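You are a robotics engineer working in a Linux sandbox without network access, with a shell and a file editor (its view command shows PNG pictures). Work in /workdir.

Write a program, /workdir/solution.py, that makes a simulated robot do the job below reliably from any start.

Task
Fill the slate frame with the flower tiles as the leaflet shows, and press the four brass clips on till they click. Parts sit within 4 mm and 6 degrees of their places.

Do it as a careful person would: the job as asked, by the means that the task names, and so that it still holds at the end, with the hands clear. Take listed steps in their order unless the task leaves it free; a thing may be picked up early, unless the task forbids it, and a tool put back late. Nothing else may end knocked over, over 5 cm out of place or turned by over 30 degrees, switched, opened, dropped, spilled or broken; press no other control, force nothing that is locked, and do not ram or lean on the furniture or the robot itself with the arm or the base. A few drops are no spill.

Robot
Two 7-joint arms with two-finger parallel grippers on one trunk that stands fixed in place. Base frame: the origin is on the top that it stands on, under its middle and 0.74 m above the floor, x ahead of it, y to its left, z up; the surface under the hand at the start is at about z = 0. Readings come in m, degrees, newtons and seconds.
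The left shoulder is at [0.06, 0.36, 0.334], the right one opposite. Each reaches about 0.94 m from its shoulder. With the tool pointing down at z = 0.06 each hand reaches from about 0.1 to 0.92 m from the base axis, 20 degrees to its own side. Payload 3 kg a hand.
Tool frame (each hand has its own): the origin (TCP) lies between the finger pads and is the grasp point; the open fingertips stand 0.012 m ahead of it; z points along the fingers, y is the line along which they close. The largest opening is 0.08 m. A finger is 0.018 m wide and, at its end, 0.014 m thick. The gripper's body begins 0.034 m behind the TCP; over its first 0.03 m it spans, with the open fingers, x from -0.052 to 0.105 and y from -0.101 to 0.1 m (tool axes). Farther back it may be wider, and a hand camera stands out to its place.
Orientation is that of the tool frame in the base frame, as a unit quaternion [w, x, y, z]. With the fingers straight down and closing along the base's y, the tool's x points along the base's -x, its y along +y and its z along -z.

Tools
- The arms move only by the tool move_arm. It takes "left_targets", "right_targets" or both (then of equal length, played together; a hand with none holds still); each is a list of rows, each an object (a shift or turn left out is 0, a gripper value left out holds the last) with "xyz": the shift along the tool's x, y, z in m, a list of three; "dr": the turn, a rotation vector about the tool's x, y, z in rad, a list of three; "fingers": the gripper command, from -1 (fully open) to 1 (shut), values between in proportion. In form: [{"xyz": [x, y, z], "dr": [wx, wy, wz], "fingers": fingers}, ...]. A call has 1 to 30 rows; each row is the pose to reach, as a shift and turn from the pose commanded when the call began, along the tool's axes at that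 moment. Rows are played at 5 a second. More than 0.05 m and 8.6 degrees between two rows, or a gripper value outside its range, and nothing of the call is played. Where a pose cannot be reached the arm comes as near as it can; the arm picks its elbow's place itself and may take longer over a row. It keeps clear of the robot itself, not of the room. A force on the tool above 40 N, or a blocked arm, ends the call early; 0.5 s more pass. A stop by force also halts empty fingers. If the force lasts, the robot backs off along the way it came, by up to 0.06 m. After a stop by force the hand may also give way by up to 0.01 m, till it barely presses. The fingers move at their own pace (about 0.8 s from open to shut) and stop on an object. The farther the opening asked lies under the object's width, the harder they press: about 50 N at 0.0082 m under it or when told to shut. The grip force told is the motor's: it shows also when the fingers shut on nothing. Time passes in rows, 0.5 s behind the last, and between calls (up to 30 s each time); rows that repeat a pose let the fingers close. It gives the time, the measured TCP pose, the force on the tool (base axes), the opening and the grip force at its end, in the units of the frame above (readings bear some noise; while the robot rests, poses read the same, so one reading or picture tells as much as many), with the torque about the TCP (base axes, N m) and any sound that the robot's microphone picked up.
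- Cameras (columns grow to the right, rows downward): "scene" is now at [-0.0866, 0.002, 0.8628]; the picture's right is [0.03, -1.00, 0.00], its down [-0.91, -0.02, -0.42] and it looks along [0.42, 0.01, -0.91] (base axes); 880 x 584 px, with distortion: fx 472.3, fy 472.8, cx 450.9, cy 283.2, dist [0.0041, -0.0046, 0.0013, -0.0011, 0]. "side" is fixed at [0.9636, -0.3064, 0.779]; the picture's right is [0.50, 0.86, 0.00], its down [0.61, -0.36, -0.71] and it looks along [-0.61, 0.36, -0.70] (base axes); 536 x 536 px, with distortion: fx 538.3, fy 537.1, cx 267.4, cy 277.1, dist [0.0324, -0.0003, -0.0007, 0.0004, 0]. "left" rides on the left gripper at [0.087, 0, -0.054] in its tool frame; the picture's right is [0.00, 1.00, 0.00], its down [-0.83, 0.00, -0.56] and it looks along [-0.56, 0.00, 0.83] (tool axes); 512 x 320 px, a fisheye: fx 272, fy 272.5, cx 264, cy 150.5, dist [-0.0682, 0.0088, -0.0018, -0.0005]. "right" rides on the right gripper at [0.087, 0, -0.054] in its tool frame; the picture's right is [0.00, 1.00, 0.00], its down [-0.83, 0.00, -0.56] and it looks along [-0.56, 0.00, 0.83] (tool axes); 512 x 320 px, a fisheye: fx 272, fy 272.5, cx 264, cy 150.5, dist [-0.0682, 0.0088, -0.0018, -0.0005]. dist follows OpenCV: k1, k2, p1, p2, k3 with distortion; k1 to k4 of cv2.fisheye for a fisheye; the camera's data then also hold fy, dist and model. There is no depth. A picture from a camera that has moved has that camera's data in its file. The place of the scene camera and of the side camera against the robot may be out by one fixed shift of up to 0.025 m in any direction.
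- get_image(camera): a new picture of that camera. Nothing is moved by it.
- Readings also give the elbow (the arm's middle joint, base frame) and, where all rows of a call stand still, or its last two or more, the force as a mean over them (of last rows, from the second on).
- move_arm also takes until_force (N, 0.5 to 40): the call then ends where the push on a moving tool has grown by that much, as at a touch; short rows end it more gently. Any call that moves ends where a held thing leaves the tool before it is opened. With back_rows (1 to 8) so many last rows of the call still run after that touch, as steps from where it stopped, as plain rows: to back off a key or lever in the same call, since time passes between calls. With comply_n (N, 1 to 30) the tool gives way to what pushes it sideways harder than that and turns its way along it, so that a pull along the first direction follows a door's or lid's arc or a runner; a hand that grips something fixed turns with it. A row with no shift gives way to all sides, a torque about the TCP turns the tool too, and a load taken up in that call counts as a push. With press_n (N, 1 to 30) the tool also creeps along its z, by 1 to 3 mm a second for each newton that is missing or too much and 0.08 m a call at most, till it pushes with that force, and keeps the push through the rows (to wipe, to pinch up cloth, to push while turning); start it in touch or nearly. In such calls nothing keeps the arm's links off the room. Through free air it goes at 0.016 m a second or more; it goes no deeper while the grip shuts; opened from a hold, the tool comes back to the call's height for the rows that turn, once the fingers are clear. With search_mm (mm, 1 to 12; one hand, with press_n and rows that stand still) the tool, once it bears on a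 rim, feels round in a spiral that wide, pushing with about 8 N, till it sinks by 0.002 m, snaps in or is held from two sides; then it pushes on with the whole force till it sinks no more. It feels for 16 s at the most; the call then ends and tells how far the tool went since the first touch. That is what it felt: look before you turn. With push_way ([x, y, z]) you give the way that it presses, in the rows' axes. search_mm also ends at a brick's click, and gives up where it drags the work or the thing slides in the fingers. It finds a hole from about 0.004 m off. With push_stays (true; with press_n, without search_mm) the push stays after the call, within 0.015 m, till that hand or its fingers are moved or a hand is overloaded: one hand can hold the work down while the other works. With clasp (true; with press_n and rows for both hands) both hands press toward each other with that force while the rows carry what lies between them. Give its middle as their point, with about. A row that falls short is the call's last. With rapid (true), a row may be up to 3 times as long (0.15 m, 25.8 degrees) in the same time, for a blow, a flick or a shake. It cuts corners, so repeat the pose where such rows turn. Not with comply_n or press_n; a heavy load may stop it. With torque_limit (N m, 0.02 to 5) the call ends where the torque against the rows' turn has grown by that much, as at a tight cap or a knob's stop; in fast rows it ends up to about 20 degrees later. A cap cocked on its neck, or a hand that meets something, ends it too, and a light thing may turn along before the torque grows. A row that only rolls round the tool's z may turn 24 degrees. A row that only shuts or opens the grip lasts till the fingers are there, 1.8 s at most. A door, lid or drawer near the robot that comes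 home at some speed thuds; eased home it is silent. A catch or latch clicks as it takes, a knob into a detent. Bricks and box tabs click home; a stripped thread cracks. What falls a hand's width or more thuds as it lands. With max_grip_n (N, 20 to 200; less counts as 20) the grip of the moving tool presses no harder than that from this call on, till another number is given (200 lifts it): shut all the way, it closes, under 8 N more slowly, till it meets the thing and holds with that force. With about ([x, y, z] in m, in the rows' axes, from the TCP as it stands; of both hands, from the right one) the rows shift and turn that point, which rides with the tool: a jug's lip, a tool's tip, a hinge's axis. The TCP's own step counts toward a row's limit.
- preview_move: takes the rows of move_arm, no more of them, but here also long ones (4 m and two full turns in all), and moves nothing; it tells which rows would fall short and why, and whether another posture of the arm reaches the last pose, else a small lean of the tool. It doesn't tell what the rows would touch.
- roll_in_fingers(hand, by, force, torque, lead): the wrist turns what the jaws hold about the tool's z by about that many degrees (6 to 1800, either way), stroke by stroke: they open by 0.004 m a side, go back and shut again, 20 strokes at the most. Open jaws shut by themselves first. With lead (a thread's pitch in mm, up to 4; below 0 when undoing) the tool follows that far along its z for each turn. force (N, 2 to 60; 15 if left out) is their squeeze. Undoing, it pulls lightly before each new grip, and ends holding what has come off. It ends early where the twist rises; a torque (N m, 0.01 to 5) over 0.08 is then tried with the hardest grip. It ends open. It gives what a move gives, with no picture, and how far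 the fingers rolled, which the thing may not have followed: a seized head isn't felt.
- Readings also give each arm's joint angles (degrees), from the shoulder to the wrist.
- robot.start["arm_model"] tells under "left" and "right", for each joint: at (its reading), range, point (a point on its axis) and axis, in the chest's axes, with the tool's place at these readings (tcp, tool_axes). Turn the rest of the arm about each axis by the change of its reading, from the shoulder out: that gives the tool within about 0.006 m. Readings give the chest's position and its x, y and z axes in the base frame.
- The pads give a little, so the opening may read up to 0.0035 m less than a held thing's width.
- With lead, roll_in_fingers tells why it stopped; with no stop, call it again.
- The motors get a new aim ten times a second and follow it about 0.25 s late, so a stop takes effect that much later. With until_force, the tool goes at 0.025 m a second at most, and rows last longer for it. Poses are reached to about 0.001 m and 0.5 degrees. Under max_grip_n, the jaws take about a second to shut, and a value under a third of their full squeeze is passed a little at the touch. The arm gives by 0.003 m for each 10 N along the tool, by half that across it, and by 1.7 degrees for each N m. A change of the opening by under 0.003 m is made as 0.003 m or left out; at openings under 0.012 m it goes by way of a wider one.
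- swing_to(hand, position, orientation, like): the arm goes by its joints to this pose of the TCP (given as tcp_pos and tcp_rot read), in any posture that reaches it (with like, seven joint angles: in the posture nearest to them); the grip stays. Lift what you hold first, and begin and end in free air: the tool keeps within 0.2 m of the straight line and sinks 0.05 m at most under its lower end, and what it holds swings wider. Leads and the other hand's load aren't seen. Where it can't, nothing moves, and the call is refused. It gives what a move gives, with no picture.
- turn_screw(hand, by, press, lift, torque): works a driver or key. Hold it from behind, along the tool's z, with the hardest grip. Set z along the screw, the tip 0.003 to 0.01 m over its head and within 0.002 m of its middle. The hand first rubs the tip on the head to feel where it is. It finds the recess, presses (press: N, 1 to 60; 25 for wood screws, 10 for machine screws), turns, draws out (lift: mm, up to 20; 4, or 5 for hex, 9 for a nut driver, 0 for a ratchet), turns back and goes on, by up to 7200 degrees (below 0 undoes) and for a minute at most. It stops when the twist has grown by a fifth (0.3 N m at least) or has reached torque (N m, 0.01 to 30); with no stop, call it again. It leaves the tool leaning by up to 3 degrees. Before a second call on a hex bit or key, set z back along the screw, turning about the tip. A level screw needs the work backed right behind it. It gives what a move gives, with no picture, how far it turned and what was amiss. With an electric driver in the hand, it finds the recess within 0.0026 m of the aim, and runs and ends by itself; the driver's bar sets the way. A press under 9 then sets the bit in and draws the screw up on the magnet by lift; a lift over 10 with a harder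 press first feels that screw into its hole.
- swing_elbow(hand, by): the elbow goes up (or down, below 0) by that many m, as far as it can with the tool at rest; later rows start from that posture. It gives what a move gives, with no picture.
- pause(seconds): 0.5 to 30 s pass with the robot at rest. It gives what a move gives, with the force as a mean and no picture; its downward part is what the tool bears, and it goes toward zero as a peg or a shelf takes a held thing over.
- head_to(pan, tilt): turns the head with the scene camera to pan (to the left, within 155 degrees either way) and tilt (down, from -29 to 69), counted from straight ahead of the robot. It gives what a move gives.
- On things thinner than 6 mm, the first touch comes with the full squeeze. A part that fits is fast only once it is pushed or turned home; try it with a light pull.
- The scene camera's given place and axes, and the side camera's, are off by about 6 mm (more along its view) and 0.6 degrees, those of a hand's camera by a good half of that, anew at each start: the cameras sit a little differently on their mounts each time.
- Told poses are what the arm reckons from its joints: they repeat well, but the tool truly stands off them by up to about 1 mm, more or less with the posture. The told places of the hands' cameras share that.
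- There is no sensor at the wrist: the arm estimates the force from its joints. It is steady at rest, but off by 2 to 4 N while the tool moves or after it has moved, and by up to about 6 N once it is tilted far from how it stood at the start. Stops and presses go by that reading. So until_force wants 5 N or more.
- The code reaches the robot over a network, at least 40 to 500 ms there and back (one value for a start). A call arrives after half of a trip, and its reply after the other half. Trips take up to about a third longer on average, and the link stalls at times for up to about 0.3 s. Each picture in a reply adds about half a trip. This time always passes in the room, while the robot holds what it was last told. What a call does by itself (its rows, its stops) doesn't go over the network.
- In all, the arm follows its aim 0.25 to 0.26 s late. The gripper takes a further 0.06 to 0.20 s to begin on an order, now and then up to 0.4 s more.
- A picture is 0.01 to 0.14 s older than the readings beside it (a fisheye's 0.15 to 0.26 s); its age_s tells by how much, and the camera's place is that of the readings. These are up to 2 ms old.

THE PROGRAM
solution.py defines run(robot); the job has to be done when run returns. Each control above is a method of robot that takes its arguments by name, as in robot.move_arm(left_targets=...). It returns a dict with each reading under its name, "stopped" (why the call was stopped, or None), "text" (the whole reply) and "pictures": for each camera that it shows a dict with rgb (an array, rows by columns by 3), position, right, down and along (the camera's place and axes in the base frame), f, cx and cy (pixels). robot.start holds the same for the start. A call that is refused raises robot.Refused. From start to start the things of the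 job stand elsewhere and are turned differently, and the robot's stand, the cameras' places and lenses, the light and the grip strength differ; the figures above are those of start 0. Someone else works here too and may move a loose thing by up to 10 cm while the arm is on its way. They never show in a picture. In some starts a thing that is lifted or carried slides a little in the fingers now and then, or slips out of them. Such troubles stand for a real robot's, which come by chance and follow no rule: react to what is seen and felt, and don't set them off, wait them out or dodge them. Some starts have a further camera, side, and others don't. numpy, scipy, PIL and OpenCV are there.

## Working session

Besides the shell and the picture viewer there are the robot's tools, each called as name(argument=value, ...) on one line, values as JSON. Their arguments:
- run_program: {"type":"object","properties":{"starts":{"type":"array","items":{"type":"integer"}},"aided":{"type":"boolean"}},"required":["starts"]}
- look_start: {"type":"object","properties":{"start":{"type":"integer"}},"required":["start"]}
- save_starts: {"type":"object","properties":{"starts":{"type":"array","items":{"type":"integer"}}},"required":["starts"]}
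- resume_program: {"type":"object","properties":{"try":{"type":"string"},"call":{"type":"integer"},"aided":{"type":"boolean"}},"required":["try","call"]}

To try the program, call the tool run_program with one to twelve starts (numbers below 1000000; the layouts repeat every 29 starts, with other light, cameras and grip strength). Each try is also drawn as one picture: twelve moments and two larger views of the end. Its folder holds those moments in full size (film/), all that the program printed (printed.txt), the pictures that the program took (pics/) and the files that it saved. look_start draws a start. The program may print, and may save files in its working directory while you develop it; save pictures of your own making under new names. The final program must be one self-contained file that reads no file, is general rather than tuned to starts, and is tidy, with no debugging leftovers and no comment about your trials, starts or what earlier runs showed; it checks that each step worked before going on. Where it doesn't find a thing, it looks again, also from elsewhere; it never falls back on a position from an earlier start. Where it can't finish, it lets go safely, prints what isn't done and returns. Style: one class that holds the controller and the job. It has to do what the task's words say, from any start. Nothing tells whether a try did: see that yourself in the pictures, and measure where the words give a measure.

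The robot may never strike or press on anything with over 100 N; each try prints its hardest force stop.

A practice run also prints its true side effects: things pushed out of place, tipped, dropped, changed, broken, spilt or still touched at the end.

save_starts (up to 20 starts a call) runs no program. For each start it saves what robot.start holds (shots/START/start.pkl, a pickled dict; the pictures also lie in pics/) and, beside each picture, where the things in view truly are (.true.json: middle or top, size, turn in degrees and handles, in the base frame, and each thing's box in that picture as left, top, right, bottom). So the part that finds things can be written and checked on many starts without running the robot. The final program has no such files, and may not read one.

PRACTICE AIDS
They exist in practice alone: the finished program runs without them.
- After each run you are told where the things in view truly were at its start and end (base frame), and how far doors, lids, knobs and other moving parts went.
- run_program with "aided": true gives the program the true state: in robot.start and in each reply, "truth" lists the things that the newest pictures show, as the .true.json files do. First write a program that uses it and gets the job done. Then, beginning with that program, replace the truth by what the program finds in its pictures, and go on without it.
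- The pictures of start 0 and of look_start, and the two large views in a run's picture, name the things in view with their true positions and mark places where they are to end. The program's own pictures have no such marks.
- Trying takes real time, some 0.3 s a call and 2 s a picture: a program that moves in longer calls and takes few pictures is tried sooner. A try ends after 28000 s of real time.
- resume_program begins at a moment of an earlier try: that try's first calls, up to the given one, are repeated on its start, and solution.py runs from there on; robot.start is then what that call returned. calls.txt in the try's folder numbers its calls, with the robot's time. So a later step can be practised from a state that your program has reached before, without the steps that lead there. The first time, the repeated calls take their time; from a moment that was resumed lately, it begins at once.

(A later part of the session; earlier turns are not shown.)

```bash
cd /workdir && ls && wc -l src/*.py
```

```text
__pycache__
bench.py
build.sh
cal.pkl
cases
core.py
core_016.py
core_025.py
core_031.py
dbg.py
dev.py
diag.py
dropper.py
e1.py
e2.py
e3.py
e4.py
e5.py
e6.py
e7.py
e8.py
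e9.py
ed.py
f1.txt
f2.txt
fake.py
final.sh
final_027.py
flecks.pkl
hard.pkl
kin.py
lib.py
mv.py
oracle.pkl
pics
rec.py
replay.py
runs
s1.py
s2.py
s3.py
s4.py
s5.py
s6.py
s7.py
shots
show.py
sm.py
snap.py
solution.py
src
src_026
src_031
start0
sv.py
swings.pkl
t1.py
t2.py
t3.py
t4.py
t5.py
t6.py
t7.py
tiles.pkl
tk.py
tr.sh
u1.py
u2.py
u3.py
u4.py
u5.py
u6.py
u7.py
u8.py
u9.py
v
vis.py
w1.py
w2.py
w3.py
w4.py
w5.py
w6.py
w7.py
wrapper.py
x1.py
x2.py
x3.py
x4.py
x5.py
x6.py
x7.py
x8.py
x9.py
y1.py
y2.py
y3.py
y4.py
y5.py
z1.py
z2.py
z3.py
z4.py
z5.py
z6.py
z7.py
z8.py
z9.py
  231 src/a_head.py
  229 src/b_vision.py
  125 src/bb_find.py
  106 src/c_arm.py
  219 src/d_control.py
  195 src/e_look.py
  481 src/f_job.py
 1586 total
```

```bash
cd /workdir && cat src/a_head.py && cat build.sh final.sh wrapper.py dropper.py ed.py
```

```text
"""Fill the slate frame with the eight flower tiles and press the four brass clips on.

Poses are 4 x 4 matrices in the base frame. A part's own origin lies on its underside: under the
knob of a tile, under the middle of a clip or of the frame. Lengths are in metres.
"""
from collections import Counter, defaultdict
from contextlib import suppress
from itertools import islice, product
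from types import SimpleNamespace

import cv2
import numpy as np
from numpy.linalg import inv as inverse
from scipy.spatial.distance import cdist
from scipy.spatial.transform import Rotation

HANDS = ("left", "right")

# The leaflet's view from above: where the joints between the tiles meet, in the frame's axes.
TOP_NODES = [(-.112, .056), (-.063, .056), (.008, .056), (.050, .056), (.112, .056)]
MID_NODES = [(-.112, -.009), (-.049, .008), (-.006, -.008), (.063, .007), (.112, -.002)]
LOW_NODES = [(-.112, -.056), (-.064, -.056), (.011, -.056), (.049, -.056), (.112, -.056)]
ROWS = ((("red", "teal", "orange", "purple"), MID_NODES, TOP_NODES),
        (("green", "yellow", "blue", "pink"), LOW_NODES, MID_NODES))
CELLS = {name: np.array([low[i], low[i + 1], top[i + 1], top[i]])
         for names, low, top in ROWS for i, name in enumerate(names)}
TILE_ORDER = ("teal", "red", "purple", "orange", "yellow", "green", "pink", "blue")
PINS = np.array([(-.056, .064), (.056, .064), (-.056, -.064), (.056, -.064)])
CLIPS = tuple(f"clip {number}" for number in range(1, len(PINS) + 1))
# Dark flecks of the slate's floor, which tell the frame's two ends apart.
FLECKS = .001 * np.array([(-9, 30), (85, -1), (-28, -27), (-84, 16), (-11, 10), (-28, -10),
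                          (-68, 9), (4, 0), (33, 15), (28, 0), (76, 30), (-25, 8)])

FRAME_HALF, RECESS_HALF = np.array([.134, .080]), np.array([.112, .056])
FLOOR, RIM, PIN_TOP, PIN_RADIUS, FRICTION_RADIUS = .016, .024, .033, .003, .085
TILE_PLAY, TILE_THICK, TILE_HEIGHT = .00045, .008, .032
KNOB_RADIUS, FLOWER_RADIUS = .009, .014
BRIM_RADIUS, BRIM_THICK, HAT_RADIUS, CLIP_HEIGHT = .015, .003, .008, .016

# The corners of each part's outer wall as (outward, up), and the edge points to take per side.
SECTIONS = {"frame": (np.array([(0, 0), (0, RIM - .0004), (-.0004, RIM)]), 44),
            "pin": (np.array([(0, RIM), (0, PIN_TOP - .0014), (-.001, PIN_TOP)]), 1),
            "tile": (np.array([(-.002, 0), (0, .002), (0, TILE_THICK - .001), (-.001, TILE_THICK)]), 24),
            "clip": (np.array([(0, 0), (0, BRIM_THICK), (HAT_RADIUS - BRIM_RADIUS, CLIP_HEIGHT - .001),
                               (HAT_RADIUS - BRIM_RADIUS - .001, CLIP_HEIGHT)]), 2)}
# Discs as (radius, height) that make up what stands on a part.
GRIPS = {"frame": [],
         "tile": [(KNOB_RADIUS, z) for z in (.008, .012, .016, .020)]
         + [(FLOWER_RADIUS, z) for z in (.023, .027, .031)],
         "clip": [(HAT_RADIUS, z) for z in (.004, .008, .012, CLIP_HEIGHT)]}

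# Each surface's log(R/G), log(G/B) less the wood's, from washed out by glare to full.
TINTS = {"wood": ((-.02, -.08), (.04, .07)), "grey": ((-.16, -.28), (-.13, -.23)),
         "red": ((.45, -.24), (.72, -.20)), "pink": ((.02, -.26), (.20, -.20)),
         "orange": ((.30, .03), (.47, .42)), "yellow": ((.04, .24), (.14, .62)),
         "teal": ((-.60, -.27), (-1.03, -.25)), "green": ((-.30, -.11), (-.42, -.05)),
         "blue": ((-.35, -.48), (-.57, -.62)), "purple": ((.03, -.55), (.15, -.73))}
TINTS["clip"], USUAL_WOOD = TINTS["yellow"], np.array([.22, .33])

# The board reaches at least BOARD_DEPTH from the leaflet's foot toward the robot.
BOARD_TOP, BOARD_DEPTH, MAP_HEIGHT = .012, .345, .02
# The hands keep in front of a plane that leans back less than the leaflet does, or above its top.
LEAFLET_SLOPE, LEAFLET_TOP = .42, .29
SURFACES = (0., BOARD_TOP, BOARD_TOP + FLOOR, BOARD_TOP + RIM)
# Nearer than this to an arm's foot, neither hand can work upright.
ELBOW_ROOM = .195
# The camera post as capsules (end, end, radius).
POST = (((0, 0, 0), (0, 0, .03), .052), ((0, 0, .085), (.048, 0, .085), .03), ((0, 0, .1), (-.087, 0, .86), .025))

# A clip that has fallen may be cocked on the frame, on its side or on its head: its tilt, the
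# height of its origin over the board, and in how many directions to try that.
CLIP_RESTS = ((24, RIM + .006, 8), (117, .0145, 18), (180, CLIP_HEIGHT, 1))

FULL_OPENING, FINGER_TIP = .080, .012
# How the parts are taken: the grasp point's height, the width in the grip, and the openings to
# approach and to let go.
TILE_GRIP = SimpleNamespace(height=.024, widths=(.016, .032), approach=.044, release=.036)
CLIP_GRIP = SimpleNamespace(height=.0165, widths=(.012, .019), approach=.029, release=.025)
YAWS = range(0, 360, 15)
LEANS = ((0, 12, -12), (24, -24), (36, -36, 44), (50, 55, 58, 61, 64, 67, 70))
HOVER, CARRY_HEIGHT, TOUCH = .065, .072, 9
# So many goes at a part before the next ones get their turn, and so many at any step in all.
GOES_IN_A_ROW, GOES_IN_ALL = 7, 21
SWELL, NOISE, GRAZE, ARM_ERROR = .6, 1.2, .3, .0004
UP = np.array([0., 0., 1.])


# ---------------------------------------------------------------------------------- geometry

def turn(vector):
    """The rotation matrix of a rotation vector."""
    return cv2.Rodrigues(np.asarray(vector, float))[0]


def pose(position=(0, 0, 0), rotation=None):
    result = np.eye(4)
    result[:3, 3] = position
    if rotation is not None:
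        result[:3, :3] = rotation
    return result


def level(position, yaw=0.):
    """An upright pose, turned by yaw degrees."""
    return pose(position, turn(UP * np.radians(yaw)))


def pointing(yaw, lean=0.):
    """The tool's axes: fingers down, camera facing yaw, fingertips leaning toward the camera."""
    return turn(UP * np.radians(yaw)) @ turn([0, np.radians(lean), 0]) @ np.diag([-1., 1., -1.])


def raised(start, height):
    return pose(UP * height) @ start


def backed(tool, distance):
    return tool @ pose(-UP * distance)


def apply(transform, points):
    return np.asarray(points) @ transform[:3, :3].T + transform[:3, 3]


def nudged(start, step):
    """A pose after a shift and a turn (six numbers) in its own axes."""
    return start @ pose(step[:3], turn(step[3:]))


def difference(start, end):
    """The six numbers that nudge start to end."""
    change = inverse(start) @ end
    return np.r_[change[:3, 3], Rotation.from_matrix(change[:3, :3]).as_rotvec()]


def yaw_of(transform):
    return np.degrees(np.arctan2(transform[1, 0], transform[0, 0]))


def heading(tool):
    """The yaw that a hand's camera faces."""
    return np.degrees(np.arctan2(-tool[0, 1], tool[1, 1]))


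def tilt_of(transform):
    return np.degrees(np.arccos(np.clip(transform[2, 2], -1, 1)))


def is_flat(place):
    return tilt_of(place) < .01


def apart(a, b):
    """The horizontal distance between two poses."""
    return np.linalg.norm(a[:2, 3] - b[:2, 3])


def side_normals(polygon):
    """The outward normals of a counter-clockwise polygon's sides."""
    sides = np.roll(polygon, -1, 0) - polygon
    return np.c_[sides[:, 1], -sides[:, 0]] / np.linalg.norm(sides, axis=1)[:, None]


def shrunk(polygon, by):
    normals = side_normals(polygon)
    levels = (normals * polygon).sum(1) - by
    return np.array([np.linalg.solve(normals[[i - 1, i]], levels[[i - 1, i]])
                     for i in range(len(polygon))])


def outside(polygon, points):
    """How far points lie outside a convex polygon; below zero inside."""
    normals = side_normals(polygon)
    return (np.asarray(points)[..., :2] @ normals.T - (normals * polygon).sum(1)).max(-1)


def rectangle(half):
    return half * np.array([(-1, -1), (1, -1), (1, 1), (-1, 1)])


def circle(radius, count):
    angles = np.arange(count) * 2 * np.pi / count
    return radius * np.c_[np.cos(angles), np.sin(angles)]


def at_height(points, z):
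    return np.c_[points, np.full(len(points), z)]


def centroid(polygon):
    moments = cv2.moments(polygon.astype(np.float32))
    return np.array([moments["m10"], moments["m01"]]) / moments["m00"]


def segment_distance(points, start, end):
    way = np.subtract(end, start)
    share = np.clip((points - start) @ way / (way @ way), 0, 1)
    return np.linalg.norm(points - start - share[:, None] * way, axis=1)


def dragged(frame, pin, shift):
    """The frame's pose after one of its pins is pulled a short way; the frame trails behind the pin."""
    lever = frame[:2, :2] @ pin
    angle = np.linalg.det([lever, shift]) / (lever @ lever + FRICTION_RADIUS ** 2)
    return level([*(frame[:2, 3] + lever + shift), BOARD_TOP], yaw_of(frame) + np.degrees(angle)) @ pose([*-pin, 0])


def kind_of(name):
    return name.split()[0]


def grip_of(name):
    return TILE_GRIP if name in CELLS else CLIP_GRIP


def grasp(name, yaw, lean):
    """The tool's pose in a part's axes. Leaning far, it takes the part with the tips of its fingers."""
    return backed(pose(UP * grip_of(name).height, pointing(yaw, lean)), .006 * (lean > 40))


def lifted(tool, load=()):
    """Where a tool goes to have its fingers and the balls of its load above everything on the board."""
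    tool = backed(tool, .04 * np.hypot(*tool[:2, 2]))
    lowest = min([tool[2, 3] - TILE_GRIP.height] + [apply(tool, ball[:3])[2] - ball[3] for ball in load])
    return raised(tool, max(0., CARRY_HEIGHT - lowest))


KNOBS = {name: centroid(cell) for name, cell in CELLS.items()}
OUTLINES = {name: shrunk(cell, TILE_PLAY) - KNOBS[name] for name, cell in CELLS.items()}
OUTLINES["frame"] = rectangle(FRAME_HALF)
OUTLINES["clip"] = circle(BRIM_RADIUS, 24)
#!/bin/sh
export LC_ALL=C; cd /workdir && cat src/[a-z]*_*.py > core.py && python3 -c "import core"
#!/bin/sh
cd /workdir && ./build.sh && grep -v 'self.robot.say' core.py > solution.py && python3 -c "import solution" && wc -l solution.py
import sys; sys.path.insert(0,'/workdir')
import importlib, traceback, builtins, time
import core; importlib.reload(core)
from rec import Rec
import diag
def run(robot):
    r=Rec(robot); f=core.TileFitter(r); core.print=lambda *a:(r.say('PRINT',*a),builtins.print(*a))
    diag.attach(f,r)
    try: f.run()
    except Exception: r.say(traceback.format_exc()); print(traceback.format_exc()[-600:])
    finally: r.save()
import sys; sys.path.insert(0,'/workdir')
import importlib, traceback, builtins, time, numpy as np
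import core; importlib.reload(core)
from rec import Rec
import diag
def run(robot):
    """dev only: opens the fingers at random moments of a carry, to practise the recovery"""
    r=Rec(robot); f=core.TileFitter(r); core.print=lambda *a:(r.say('PRINT',*a),builtins.print(*a))
    diag.attach(f,r); rng=np.random.default_rng(int(abs(robot.start['left_tcp_pos'][0])*1e4)); left=[3,3]
    leg=f.swing_leg
    def swing_leg(hand,target,angles):
        ok=leg(hand,target,angles)
        k=f.load and int(f.load.name in core.CLIPS)
        if ok and f.load and f.load.hand==hand and left[k] and rng.random()<(.2,.35)[k]:
            left[k]-=1; f.set_fingers(hand,f.opening(hand)+.012); f.set_fingers(hand,0.); r.say('DROP',f.load.name,f.tool(hand)[:3,3]*1e3)
        return ok
    f.swing_leg=swing_leg
    core.GOES_IN_ALL=9; core.GOES_IN_A_ROW=9
    try: f.run()
    except Exception: r.say(traceback.format_exc()); print(traceback.format_exc()[-600:])
    finally: r.save()
def sub(f,a,b):
    f='/workdir/src/'+f+'.py'; s=open(f).read(); assert s.count(a)==1,(f,a[:50],s.count(a)); open(f,'w').write(s.replace(a,b))
def between(f,a,b,new):
    f='/workdir/src/'+f+'.py'; s=open(f).read(); assert s.count(a)==1,(a,s.count(a)); i=s.index(a); j=s.index(b,i+1); open(f,'w').write(s[:i]+new+s[j:])
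```

```bash
cd /workdir && cat src/b_vision.py src/bb_find.py
```

```text
# ---------------------------------------------------------------------------------- pictures

def camera_pose(picture):
    left, _, right = np.linalg.svd(np.array([picture[key] for key in ("right", "down", "along")]).T)
    return pose(picture["position"], left @ right)


def make_view(hand, picture, told_mount, mount_error, opening):
    """A hand camera's picture with its corrected pose and a mask of what the gripper covers."""
    told = camera_pose(picture)
    rgb = picture["rgb"].astype(np.float32)
    view = SimpleNamespace(
        hand=hand, rgb=rgb, camera=nudged(told, mount_error),
        tool=told @ inverse(told_mount), focal=np.array([picture["f"], picture["fy"]]),
        centre=np.array([picture["cx"], picture["cy"]]), lens=np.r_[picture["dist"][::-1], 1.])
    view.covered = gripper_mask(view, opening)
    return view


def project(view, points, camera=None):
    """The pixels at which the fisheye shows points."""
    camera = view.camera if camera is None else camera
    local = (points - camera[:3, 3]) @ camera[:3, :3]
    radius = np.hypot(local[..., 0], local[..., 1]) + 1e-12
    angle = np.minimum(np.arctan2(radius, local[..., 2]), 1.5)
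    scale = angle * np.polyval(view.lens, angle ** 2) / radius
    return local[..., :2] * scale[..., None] * view.focal + view.centre


def slant(view, place):
    """The tangent of the angle between the plumb line and the line of sight to a place."""
    return apart(view.camera, place) / (view.camera[2, 3] - place[2, 3])


def sample(image, pixels, method=cv2.INTER_LINEAR, beyond=0):
    pixels = pixels.astype(np.float32)
    return cv2.remap(image, pixels[..., 0], pixels[..., 1], method, borderValue=beyond)


def is_covered(view, pixels):
    found = sample(view.covered, pixels.reshape(-1, 1, 2) if pixels.ndim < 3 else pixels,
                   cv2.INTER_NEAREST, beyond=1)
    return found.reshape(pixels.shape[:-1]) > 0


def gripper_mask(view, opening, margin=.003):
    mask = np.zeros(view.rgb.shape[:2], np.uint8)
    for side in (-1, 1):
        for back, front, half, thick in ((-.008, FINGER_TIP, .009, .014), (-.034, -.008, .011, .028)):
            block = [(x, side * (opening / 2 + y), z) for x in (-half - margin, half + margin)
                     for y in np.linspace(-margin, thick + margin, 4)
                     for z in np.linspace(back - margin, front + margin, 4)]
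            pixels = project(view, apply(view.tool, block)).astype(np.int32)
            cv2.fillConvexPoly(mask, cv2.convexHull(pixels), 1)
    across = np.linspace(-.11, .11, 21)
    body = [(.022, y, -.031) for y in across] + [(.022, y, -.08) for y in across[::-1]]
    cv2.fillPoly(mask, [project(view, apply(view.tool, body)).astype(np.int32)], 1)
    rows, columns = np.indices(mask.shape)
    mask[np.hypot(*((np.dstack([columns, rows]) - view.centre) / view.focal).T).T > .97] = 1
    mask[:3] = mask[-3:] = mask[:, :3] = mask[:, -3:] = 1
    return mask


def chroma(logs):
    return np.stack([logs[..., 0] - logs[..., 1], logs[..., 1] - logs[..., 2]], -1)


# ---------------------------------------------------------------------------------- exact poses

def prism_contour(corners, section, count, eye, glazed=False, hemmed=()):
    """Points on an upright prism's outline as seen from eye, their normals, and how vague they are.

    The normals point outward where the eye is above them. Of hemmed sides only the top edge shows. A glazed wall that is seen flatly mirrors its
    surroundings, so that the edge may show anywhere on it.
    """
    normals = side_normals(corners)
    ahead = ((eye[:2] - corners) * normals).sum(1)
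    outermost = section[np.arctan2(section[:, 0] - ahead[:, None], np.abs(eye[2] - section[:, 1])).argmax(1)]
    mirrors = (ahead > 0) & (ahead < GRAZE * eye[2]) & glazed
    outermost[mirrors] = section[1:3].mean(0)
    vague = mirrors * ahead / eye[2] * TILE_THICK / 2
    outermost[list(hemmed)], vague[list(hemmed)] = section[-2], 0
    shares = .07 + .86 * (np.arange(count)[:, None] + .5) / count
    points = [at_height(a + (b - a) * shares + normal * out, z)
              for a, b, normal, (out, z) in zip(corners, np.roll(corners, -1, 0), normals, outermost)]
    normals = normals * np.sign(eye[2] - outermost[:, 1:])
    return np.vstack(points), at_height(np.repeat(normals, count, 0), 0.), np.repeat(vague, count)


def contour(name, eye, hemmed):
    """Like prism_contour for a whole part; also tells which points belong to the frame's pins."""
    prisms = [prism_contour(OUTLINES[name], *SECTIONS.get(name, SECTIONS["tile"]), eye, name in CELLS, hemmed)]
    if name == "frame":
        prisms += [prism_contour(circle(PIN_RADIUS, 12) + pin, *SECTIONS["pin"], eye) for pin in PINS]
    points, normals, vague = (np.concatenate(column) for column in zip(*prisms))
    return points, normals, vague, np.arange(len(points)) >= len(prisms[0][0])


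def behind_grip(name, place, points, eye):
    """Which points a tile's knob and flower, or a clip's hat, hide from the eye."""
    points, eye = apply(inverse(place), points), apply(inverse(place), eye)
    hidden = np.zeros(len(points), bool)
    for radius, z in GRIPS.get(name, GRIPS["tile"]):
        share = (z - points[:, 2]) / (eye[2] - points[:, 2])
        crossing = points[:, :2] + share[:, None] * (eye[:2] - points[:, :2])
        hidden |= (share > 0) & (np.linalg.norm(crossing, axis=1) < radius + .0015)
    return hidden


def hidden_by(parts, points, eye):
    """Which points are hidden by tiles and clips, given as pairs of name and pose."""
    hidden = np.zeros(len(points), bool)
    for name, place in parts:
        local, local_eye = apply(inverse(place), points), apply(inverse(place), eye)
        for z in (0., BRIM_THICK if name == "clip" else TILE_THICK):
            share = (z - local[:, 2]) / (local_eye[2] - local[:, 2])
            crossing = local + share[:, None] * (local_eye - local)
            hidden |= (z - local[:, 2] > .0025) & (outside(OUTLINES[name], crossing) < .002)
        hidden |= behind_grip(name, place, points, eye)
    return hidden


def frame_contrast(profiles, on_pin):
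    """The contrast along colour profiles that run from the slate to wood, or from a pin to the slate."""
    red, green, blue = np.moveaxis((profiles + 12) ** 2, 2, 0)
    bright = red + green
    slate = np.median(np.where(on_pin, bright[:, -1] / blue[:, -1], bright[:, 0] / blue[:, 0]))
    warmth = (bright - .9 * slate * blue) / bright.mean(1)[:, None]
    warmth[on_pin] *= -(bright.mean(1)[:, None] / bright)[on_pin] ** .8
    return (warmth[:, 4:] - warmth[:, :-4]) / .12


def part_contrast(profiles, name):
    """The contrast along colour profiles that run out of a part, and how well it suits the part's edge.

    Inside an edge lies the part's own colour, and outside that colour doesn't come back, as it
    does behind a glint.
    """
    tint = chroma(np.log(profiles + 12))
    within = tint[:, :tint.shape[1] // 2 - 2].reshape(-1, 2)
    purest = np.argsort(np.linalg.norm(within - USUAL_WOOD - TINTS[name][1], axis=1))[:len(within) // 2]
    foreign = np.linalg.norm(tint - np.median(within[purest], 0), axis=2)
    beyond = np.minimum.accumulate(foreign[:, ::-1], 1)[:, ::-1]
    inner, outer = foreign[:, :-4], foreign[:, 4:]
    suits = (outer > inner) / (1 + (inner / .6) ** 2) * ((beyond[:, 4:] + .02) / (outer + .02)) ** 2
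    return np.linalg.norm(tint[:, 4:] - tint[:, :-4], axis=2) / .05, suits


def find_edges(view, name, place, camera, reach, others, hemmed):
    """Where the picture shows the part's edges, within reach (pixels) of where they're expected."""
    eye = camera[:3, 3]
    local, normals, vague, on_pin = contour(name, apply(inverse(place), eye), hemmed)
    points = apply(place, local)
    pixels = project(view, points, camera)
    seen = ~(is_covered(view, pixels) | (name in CELLS and behind_grip(name, place, points, eye))
             | hidden_by(others, points, eye) | (on_pin & (reach > 5)))
    if not seen.any():
        return None
    along = project(view, apply(place, local + 1e-4 * np.cross(UP, normals)), camera) - pixels
    along /= np.linalg.norm(along, axis=1)[:, None]
    across = np.c_[-along[:, 1], along[:, 0]]
    offsets = np.arange(-reach - 2, reach + 2.1, .5)
    lines = pixels[seen, None] + offsets[:, None] * across[seen, None]
    profiles = np.maximum(sum(sample(view.rgb, lines + shift * along[seen, None], cv2.INTER_CUBIC)
                              for shift in (-1, 0, 1)) / 3, 0)
    if name == "frame":
        contrast = frame_contrast(profiles, on_pin[seen])
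        suits = np.ones_like(contrast)
    else:
        contrast, suits = part_contrast(profiles, name)
    before, peak, after, offsets = contrast[:, :-2], contrast[:, 1:-1], contrast[:, 2:], offsets[3:-3]
    score = ((peak > 1) & (peak >= before) & (peak >= after)) * peak * suits[:, 1:-1] * np.exp(-.5 * (offsets / reach) ** 2)
    shifts = offsets + .25 * (before - after) / np.minimum(before - 2 * peak + after, -1e-6)
    shift, sharp = shifts[np.arange(len(score)), score.argmax(1)], score.max(1) > 0
    found = np.flatnonzero(seen)[sharp]
    vague = vague[found] * view.focal[0] / np.linalg.norm(points[found] - eye, axis=1)
    return SimpleNamespace(view=view, expected=(seen & ~on_pin).sum(), local=local[found], across=across[found],
                           on_pin=on_pin[found], noise=np.hypot(1, 3 * vague),
                           pixels=pixels[found] + shift[sharp, None] * across[found])


def fit(views, name, guess, spread, reaches=(6, 3, 2, 2), others=(), hemmed=(), pivot=None, mount_spread=(0,) * 6):
    """The pose that lays a part's edges on those in the pictures.

    It may differ from the guess by about spread: shifts and turns in the axes of the pivot, or in
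    the part's own. Fitted along are the swell of outlines by blur, the arm's small error in each of
    several views, and with a mount_spread the camera's place on the hand. The result also tells
    which share of the expected edge points was met (support), and how uncertain the pose is (doubt).
    """
    spread = np.r_[spread, mount_spread, SWELL, SWELL * (name == "frame"),
                   np.full(3 * len(views), ARM_ERROR * (len(views) > 1))]
    free = np.flatnonzero(spread)
    step, doubt, support, edges = np.zeros(len(spread)), spread.copy(), 0., {}
    pivot = guess if pivot is None else pivot
    offset = inverse(pivot) @ guess

    def posed(trial):
        return nudged(pivot, trial[:6]) @ offset

    def camera(trial, i):
        return pose(trial[14 + 3 * i:17 + 3 * i]) @ nudged(views[i].camera, trial[6:12])

    def misfit(trial):
        place = posed(trial)
        return np.concatenate([
            (((project(e.view, apply(place, e.local), camera(trial, i)) - e.pixels) * e.across).sum(1)
             + trial[12 + e.on_pin]) / e.noise for i, e in edges.items()])

    for reach in reaches:
        edges = {i: find_edges(view, name, posed(step), camera(step, i), reach, others, hemmed)
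                 for i, view in enumerate(views)}
        edges = {i: e for i, e in edges.items() if e}
        if sum(len(e.local) for e in edges.values()) < 6:
            support = 0.
            break
        for _ in range(4):
            errors = misfit(step)
            slopes = np.array([misfit(step + 1e-3 * unit) - errors for unit in np.diag(spread)[free]]).T / 1e-3
            weights = 1 / (1 + (errors / max(.6, reach / 5)) ** 2) / NOISE ** 2
            normal = slopes.T @ (slopes * weights[:, None]) + np.eye(len(free))
            step[free] -= spread[free] * np.linalg.solve(
                normal, slopes.T @ (weights * errors) + step[free] / spread[free])
        met = (np.abs(misfit(step)) < 1.2) & ~np.concatenate([e.on_pin for e in edges.values()])
        support = met.sum() / max(sum(e.expected for e in edges.values()), 1)
        doubt[free] = spread[free] * np.sqrt(np.diag(np.linalg.inv(normal)))
    return SimpleNamespace(pose=posed(step), mount=step[6:12], support=support, doubt=doubt[:6],
                           edges=edges, step=step)


# ---------------------------------------------------------------------------------- finding parts

def top_view(view, size=560):
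    """The picture laid flat on the plane of the tiles' tops, out to 50 degrees from the plumb line."""
    eye = view.camera[:3, 3]
    step = 2.4 * (eye[2] - MAP_HEIGHT) / size
    places = eye[:2] + step * (np.dstack(np.indices((size, size))) - size / 2)
    pixels = project(view, np.dstack([places, np.full((size, size), MAP_HEIGHT)]))
    seen = ~is_covered(view, pixels) & (np.linalg.norm(places - eye[:2], axis=2) < step * (size / 2 - 2))
    logs = np.log(sample(cv2.GaussianBlur(view.rgb, (0, 0), .8), pixels) + 12)
    return SimpleNamespace(eye=eye, step=step, places=places, seen=seen, tint=chroma(logs), shade=logs.mean(2))


def wood_tint(flat):
    """The tint of the board, which fills most of what lies under the camera."""
    near = flat.seen & (np.linalg.norm(flat.places - flat.eye[:2], axis=2) < .4 * flat.eye[2])
    tints = flat.tint[near]
    return np.median(tints[tints.sum(1) > np.percentile(tints.sum(1), 80) - .2], 0)


def surfaces(flat, wood):
    """A mask for each surface in a top view."""
    tints = flat.tint[flat.seen] - wood
    nearest = np.full(flat.seen.shape, -1)
    nearest[flat.seen] = np.argmin([segment_distance(tints, *np.float32(ends)) for ends in TINTS.values()], 0)
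    masks = {name: nearest == list(TINTS.values()).index(ends) for name, ends in TINTS.items()}
    bright = flat.shade - np.median(flat.shade[masks["wood"]] if masks["wood"].any() else flat.shade)
    masks["frame"], masks["paper"] = masks["grey"] & (bright < -.3), masks["grey"] & (bright > -.15)
    return masks


def morph(flat, mask, operation, width):
    size = 2 * int(width / flat.step / 2) + 1
    return cv2.morphologyEx(mask.astype(np.uint8), operation, cv2.getStructuringElement(cv2.MORPH_ELLIPSE, (size, size)))


def resting_ways(name):
    """The ways in which a part may lie: rotations, heights of its origin, and how unusual each is."""
    if name == "clip":
        rests = [((0, 0), z, .02 * abs(z - BOARD_TOP)) for z in SURFACES]
        rests += [(np.radians(tilt) * way, BOARD_TOP + z, .0005) for tilt, z, count in CLIP_RESTS for way in circle(1, count)]
    elif name == "frame":
        rests = [((0, 0), BOARD_TOP, 0.)] + [(.13 * way, BOARD_TOP, .001) for way in circle(1, 4)]
    else:
        rests = [((0, 0), z, .02 * abs(z - BOARD_TOP)) for z in SURFACES]
        rests += [(tilt * way, z, .002 * tilt) for tilt, z in ((.18, .007), (.36, .011)) for way in circle(1, 12)]
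    yaws = {"clip": [0], "frame": range(0, 180, 2)}.get(name, range(0, 360, 5))
    return [np.array(column) for column in zip(*(
        (turn([*tilt, 0]) @ turn(UP * np.radians(yaw)), z, odd) for tilt, z, odd in rests for yaw in yaws))]


def likely_poses(name, flat, rim, sure):
    """Poses, best first and with their misfits, that explain how far a blob's rim reaches each way."""
    rotations, heights, odd = RESTS[name if name in RESTS else "tile"]
    thick = {"frame": RIM, "clip": BRIM_THICK}.get(name, TILE_THICK)
    body = np.vstack([at_height(OUTLINES[name], z) for z in (0, thick)]
                     + [at_height(circle(HAT_RADIUS, 12), CLIP_HEIGHT)] * (name == "clip"))
    ways = circle(1, 36)
    reach = rim @ ways.T
    valid = reach[sure].max(0, initial=-9) > reach.max(0) - flat.step / 2
    valid &= reach[~sure].max(0, initial=-9) < reach.max(0) - flat.step / 2
    if valid.sum() < 20:
        return []
    ways, reach, eye = ways[valid], reach.max(0)[valid], flat.eye
    scale = ((eye[2] - heights) / (eye[2] - MAP_HEIGHT))[:, None]
    origins = eye[:2] + ((rim.min(0) + rim.max(0)) / 2 - eye[:2]) * scale
    turned = body @ rotations.transpose(0, 2, 1)
    solver = np.linalg.pinv(ways)
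    for _ in range(3):
        shrink = (eye[2] - MAP_HEIGHT) / (eye[2] - heights[:, None] - turned[..., 2])
        shadow = eye[:2] + (turned[..., :2] + origins[:, None] - eye[:2]) * shrink[..., None]
        errors = reach + flat.step / 2 - (shadow @ ways.T).max(1)
        origins = origins + errors @ solver.T * scale
    errors -= np.clip(np.median(errors, 1), -flat.step, flat.step)[:, None]
    misfits = np.abs(errors).mean(1) + odd
    poses = []
    for i in np.argsort(misfits)[:200]:
        place = pose([*origins[i], heights[i]], rotations[i])
        if all(np.linalg.norm(difference(place, other)[3:]) > .5 for other, _ in poses):
            poses.append((place, misfits[i]))
    return poses[:4]


def sightings(flat, masks, name):
    """Where a top view seems to show a part: for each blob its likely poses, best blob first."""
    area = cv2.contourArea(OUTLINES[name].astype(np.float32))
    mask = morph(flat, masks[name], cv2.MORPH_OPEN, .009 if name == "frame" else .004)
    versions = [mask, morph(flat, mask, cv2.MORPH_CLOSE, .04 if name == "frame" else .012)]
    unsure = morph(flat, ~flat.seen, cv2.MORPH_DILATE, 5 * flat.step) > 0
    found = []
    for version in versions:
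        for outline in cv2.findContours(version, cv2.RETR_EXTERNAL, cv2.CHAIN_APPROX_NONE)[0]:
            if .45 < cv2.contourArea(cv2.convexHull(outline)) * flat.step ** 2 / area < 2.2:
                columns, rows = outline[:, 0].T
                found.append(likely_poses(name, flat, flat.places[rows, columns], ~unsure[rows, columns]))
    distinct = []
    for poses in sorted(filter(None, found), key=lambda poses: poses[0][1]):
        if all(apart(poses[0][0], other[0][0]) > .02 for other in distinct):
            distinct.append(poses)
    return distinct


def leaflet_foot(flat, masks):
    """How far ahead the leaflet's foot is at each place where a top view shows it."""
    paper = morph(flat, morph(flat, masks["paper"], cv2.MORPH_CLOSE, .02), cv2.MORPH_OPEN, .035)
    paper &= flat.places[..., 0] > flat.eye[0] + .1
    nearest = flat.places[paper.argmax(0)[paper.any(0)], 0, 0]
    return flat.eye[0] + (nearest - flat.eye[0]) * flat.eye[2] / (flat.eye[2] - MAP_HEIGHT)


def fleck_contrast(view, frame):
    """How much darker the frame's floor is at its flecks than it would be the other way round."""
    spots = np.array([FLECKS, -FLECKS]).reshape(-1, 1, 2)
    shades = []
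    for radii in ((.001, .002, .0025), (.0045, .0055, .0065)):
        points = spots + np.vstack([circle(radius, 16) for radius in radii])
        pixels = project(view, apply(frame, np.dstack([points, np.full(points.shape[:2], FLOOR)])))
        shades.append(np.log(sample(view.rgb, pixels).mean(2) + 1).mean(1))
    darker = np.clip(shades[1] - shades[0], -.03, .03) * ~is_covered(view, pixels).any(1)
    return darker[:len(FLECKS)].sum() - darker[len(FLECKS):].sum()


RESTS = {name: resting_ways(name) for name in ("frame", "tile", "clip")}
```

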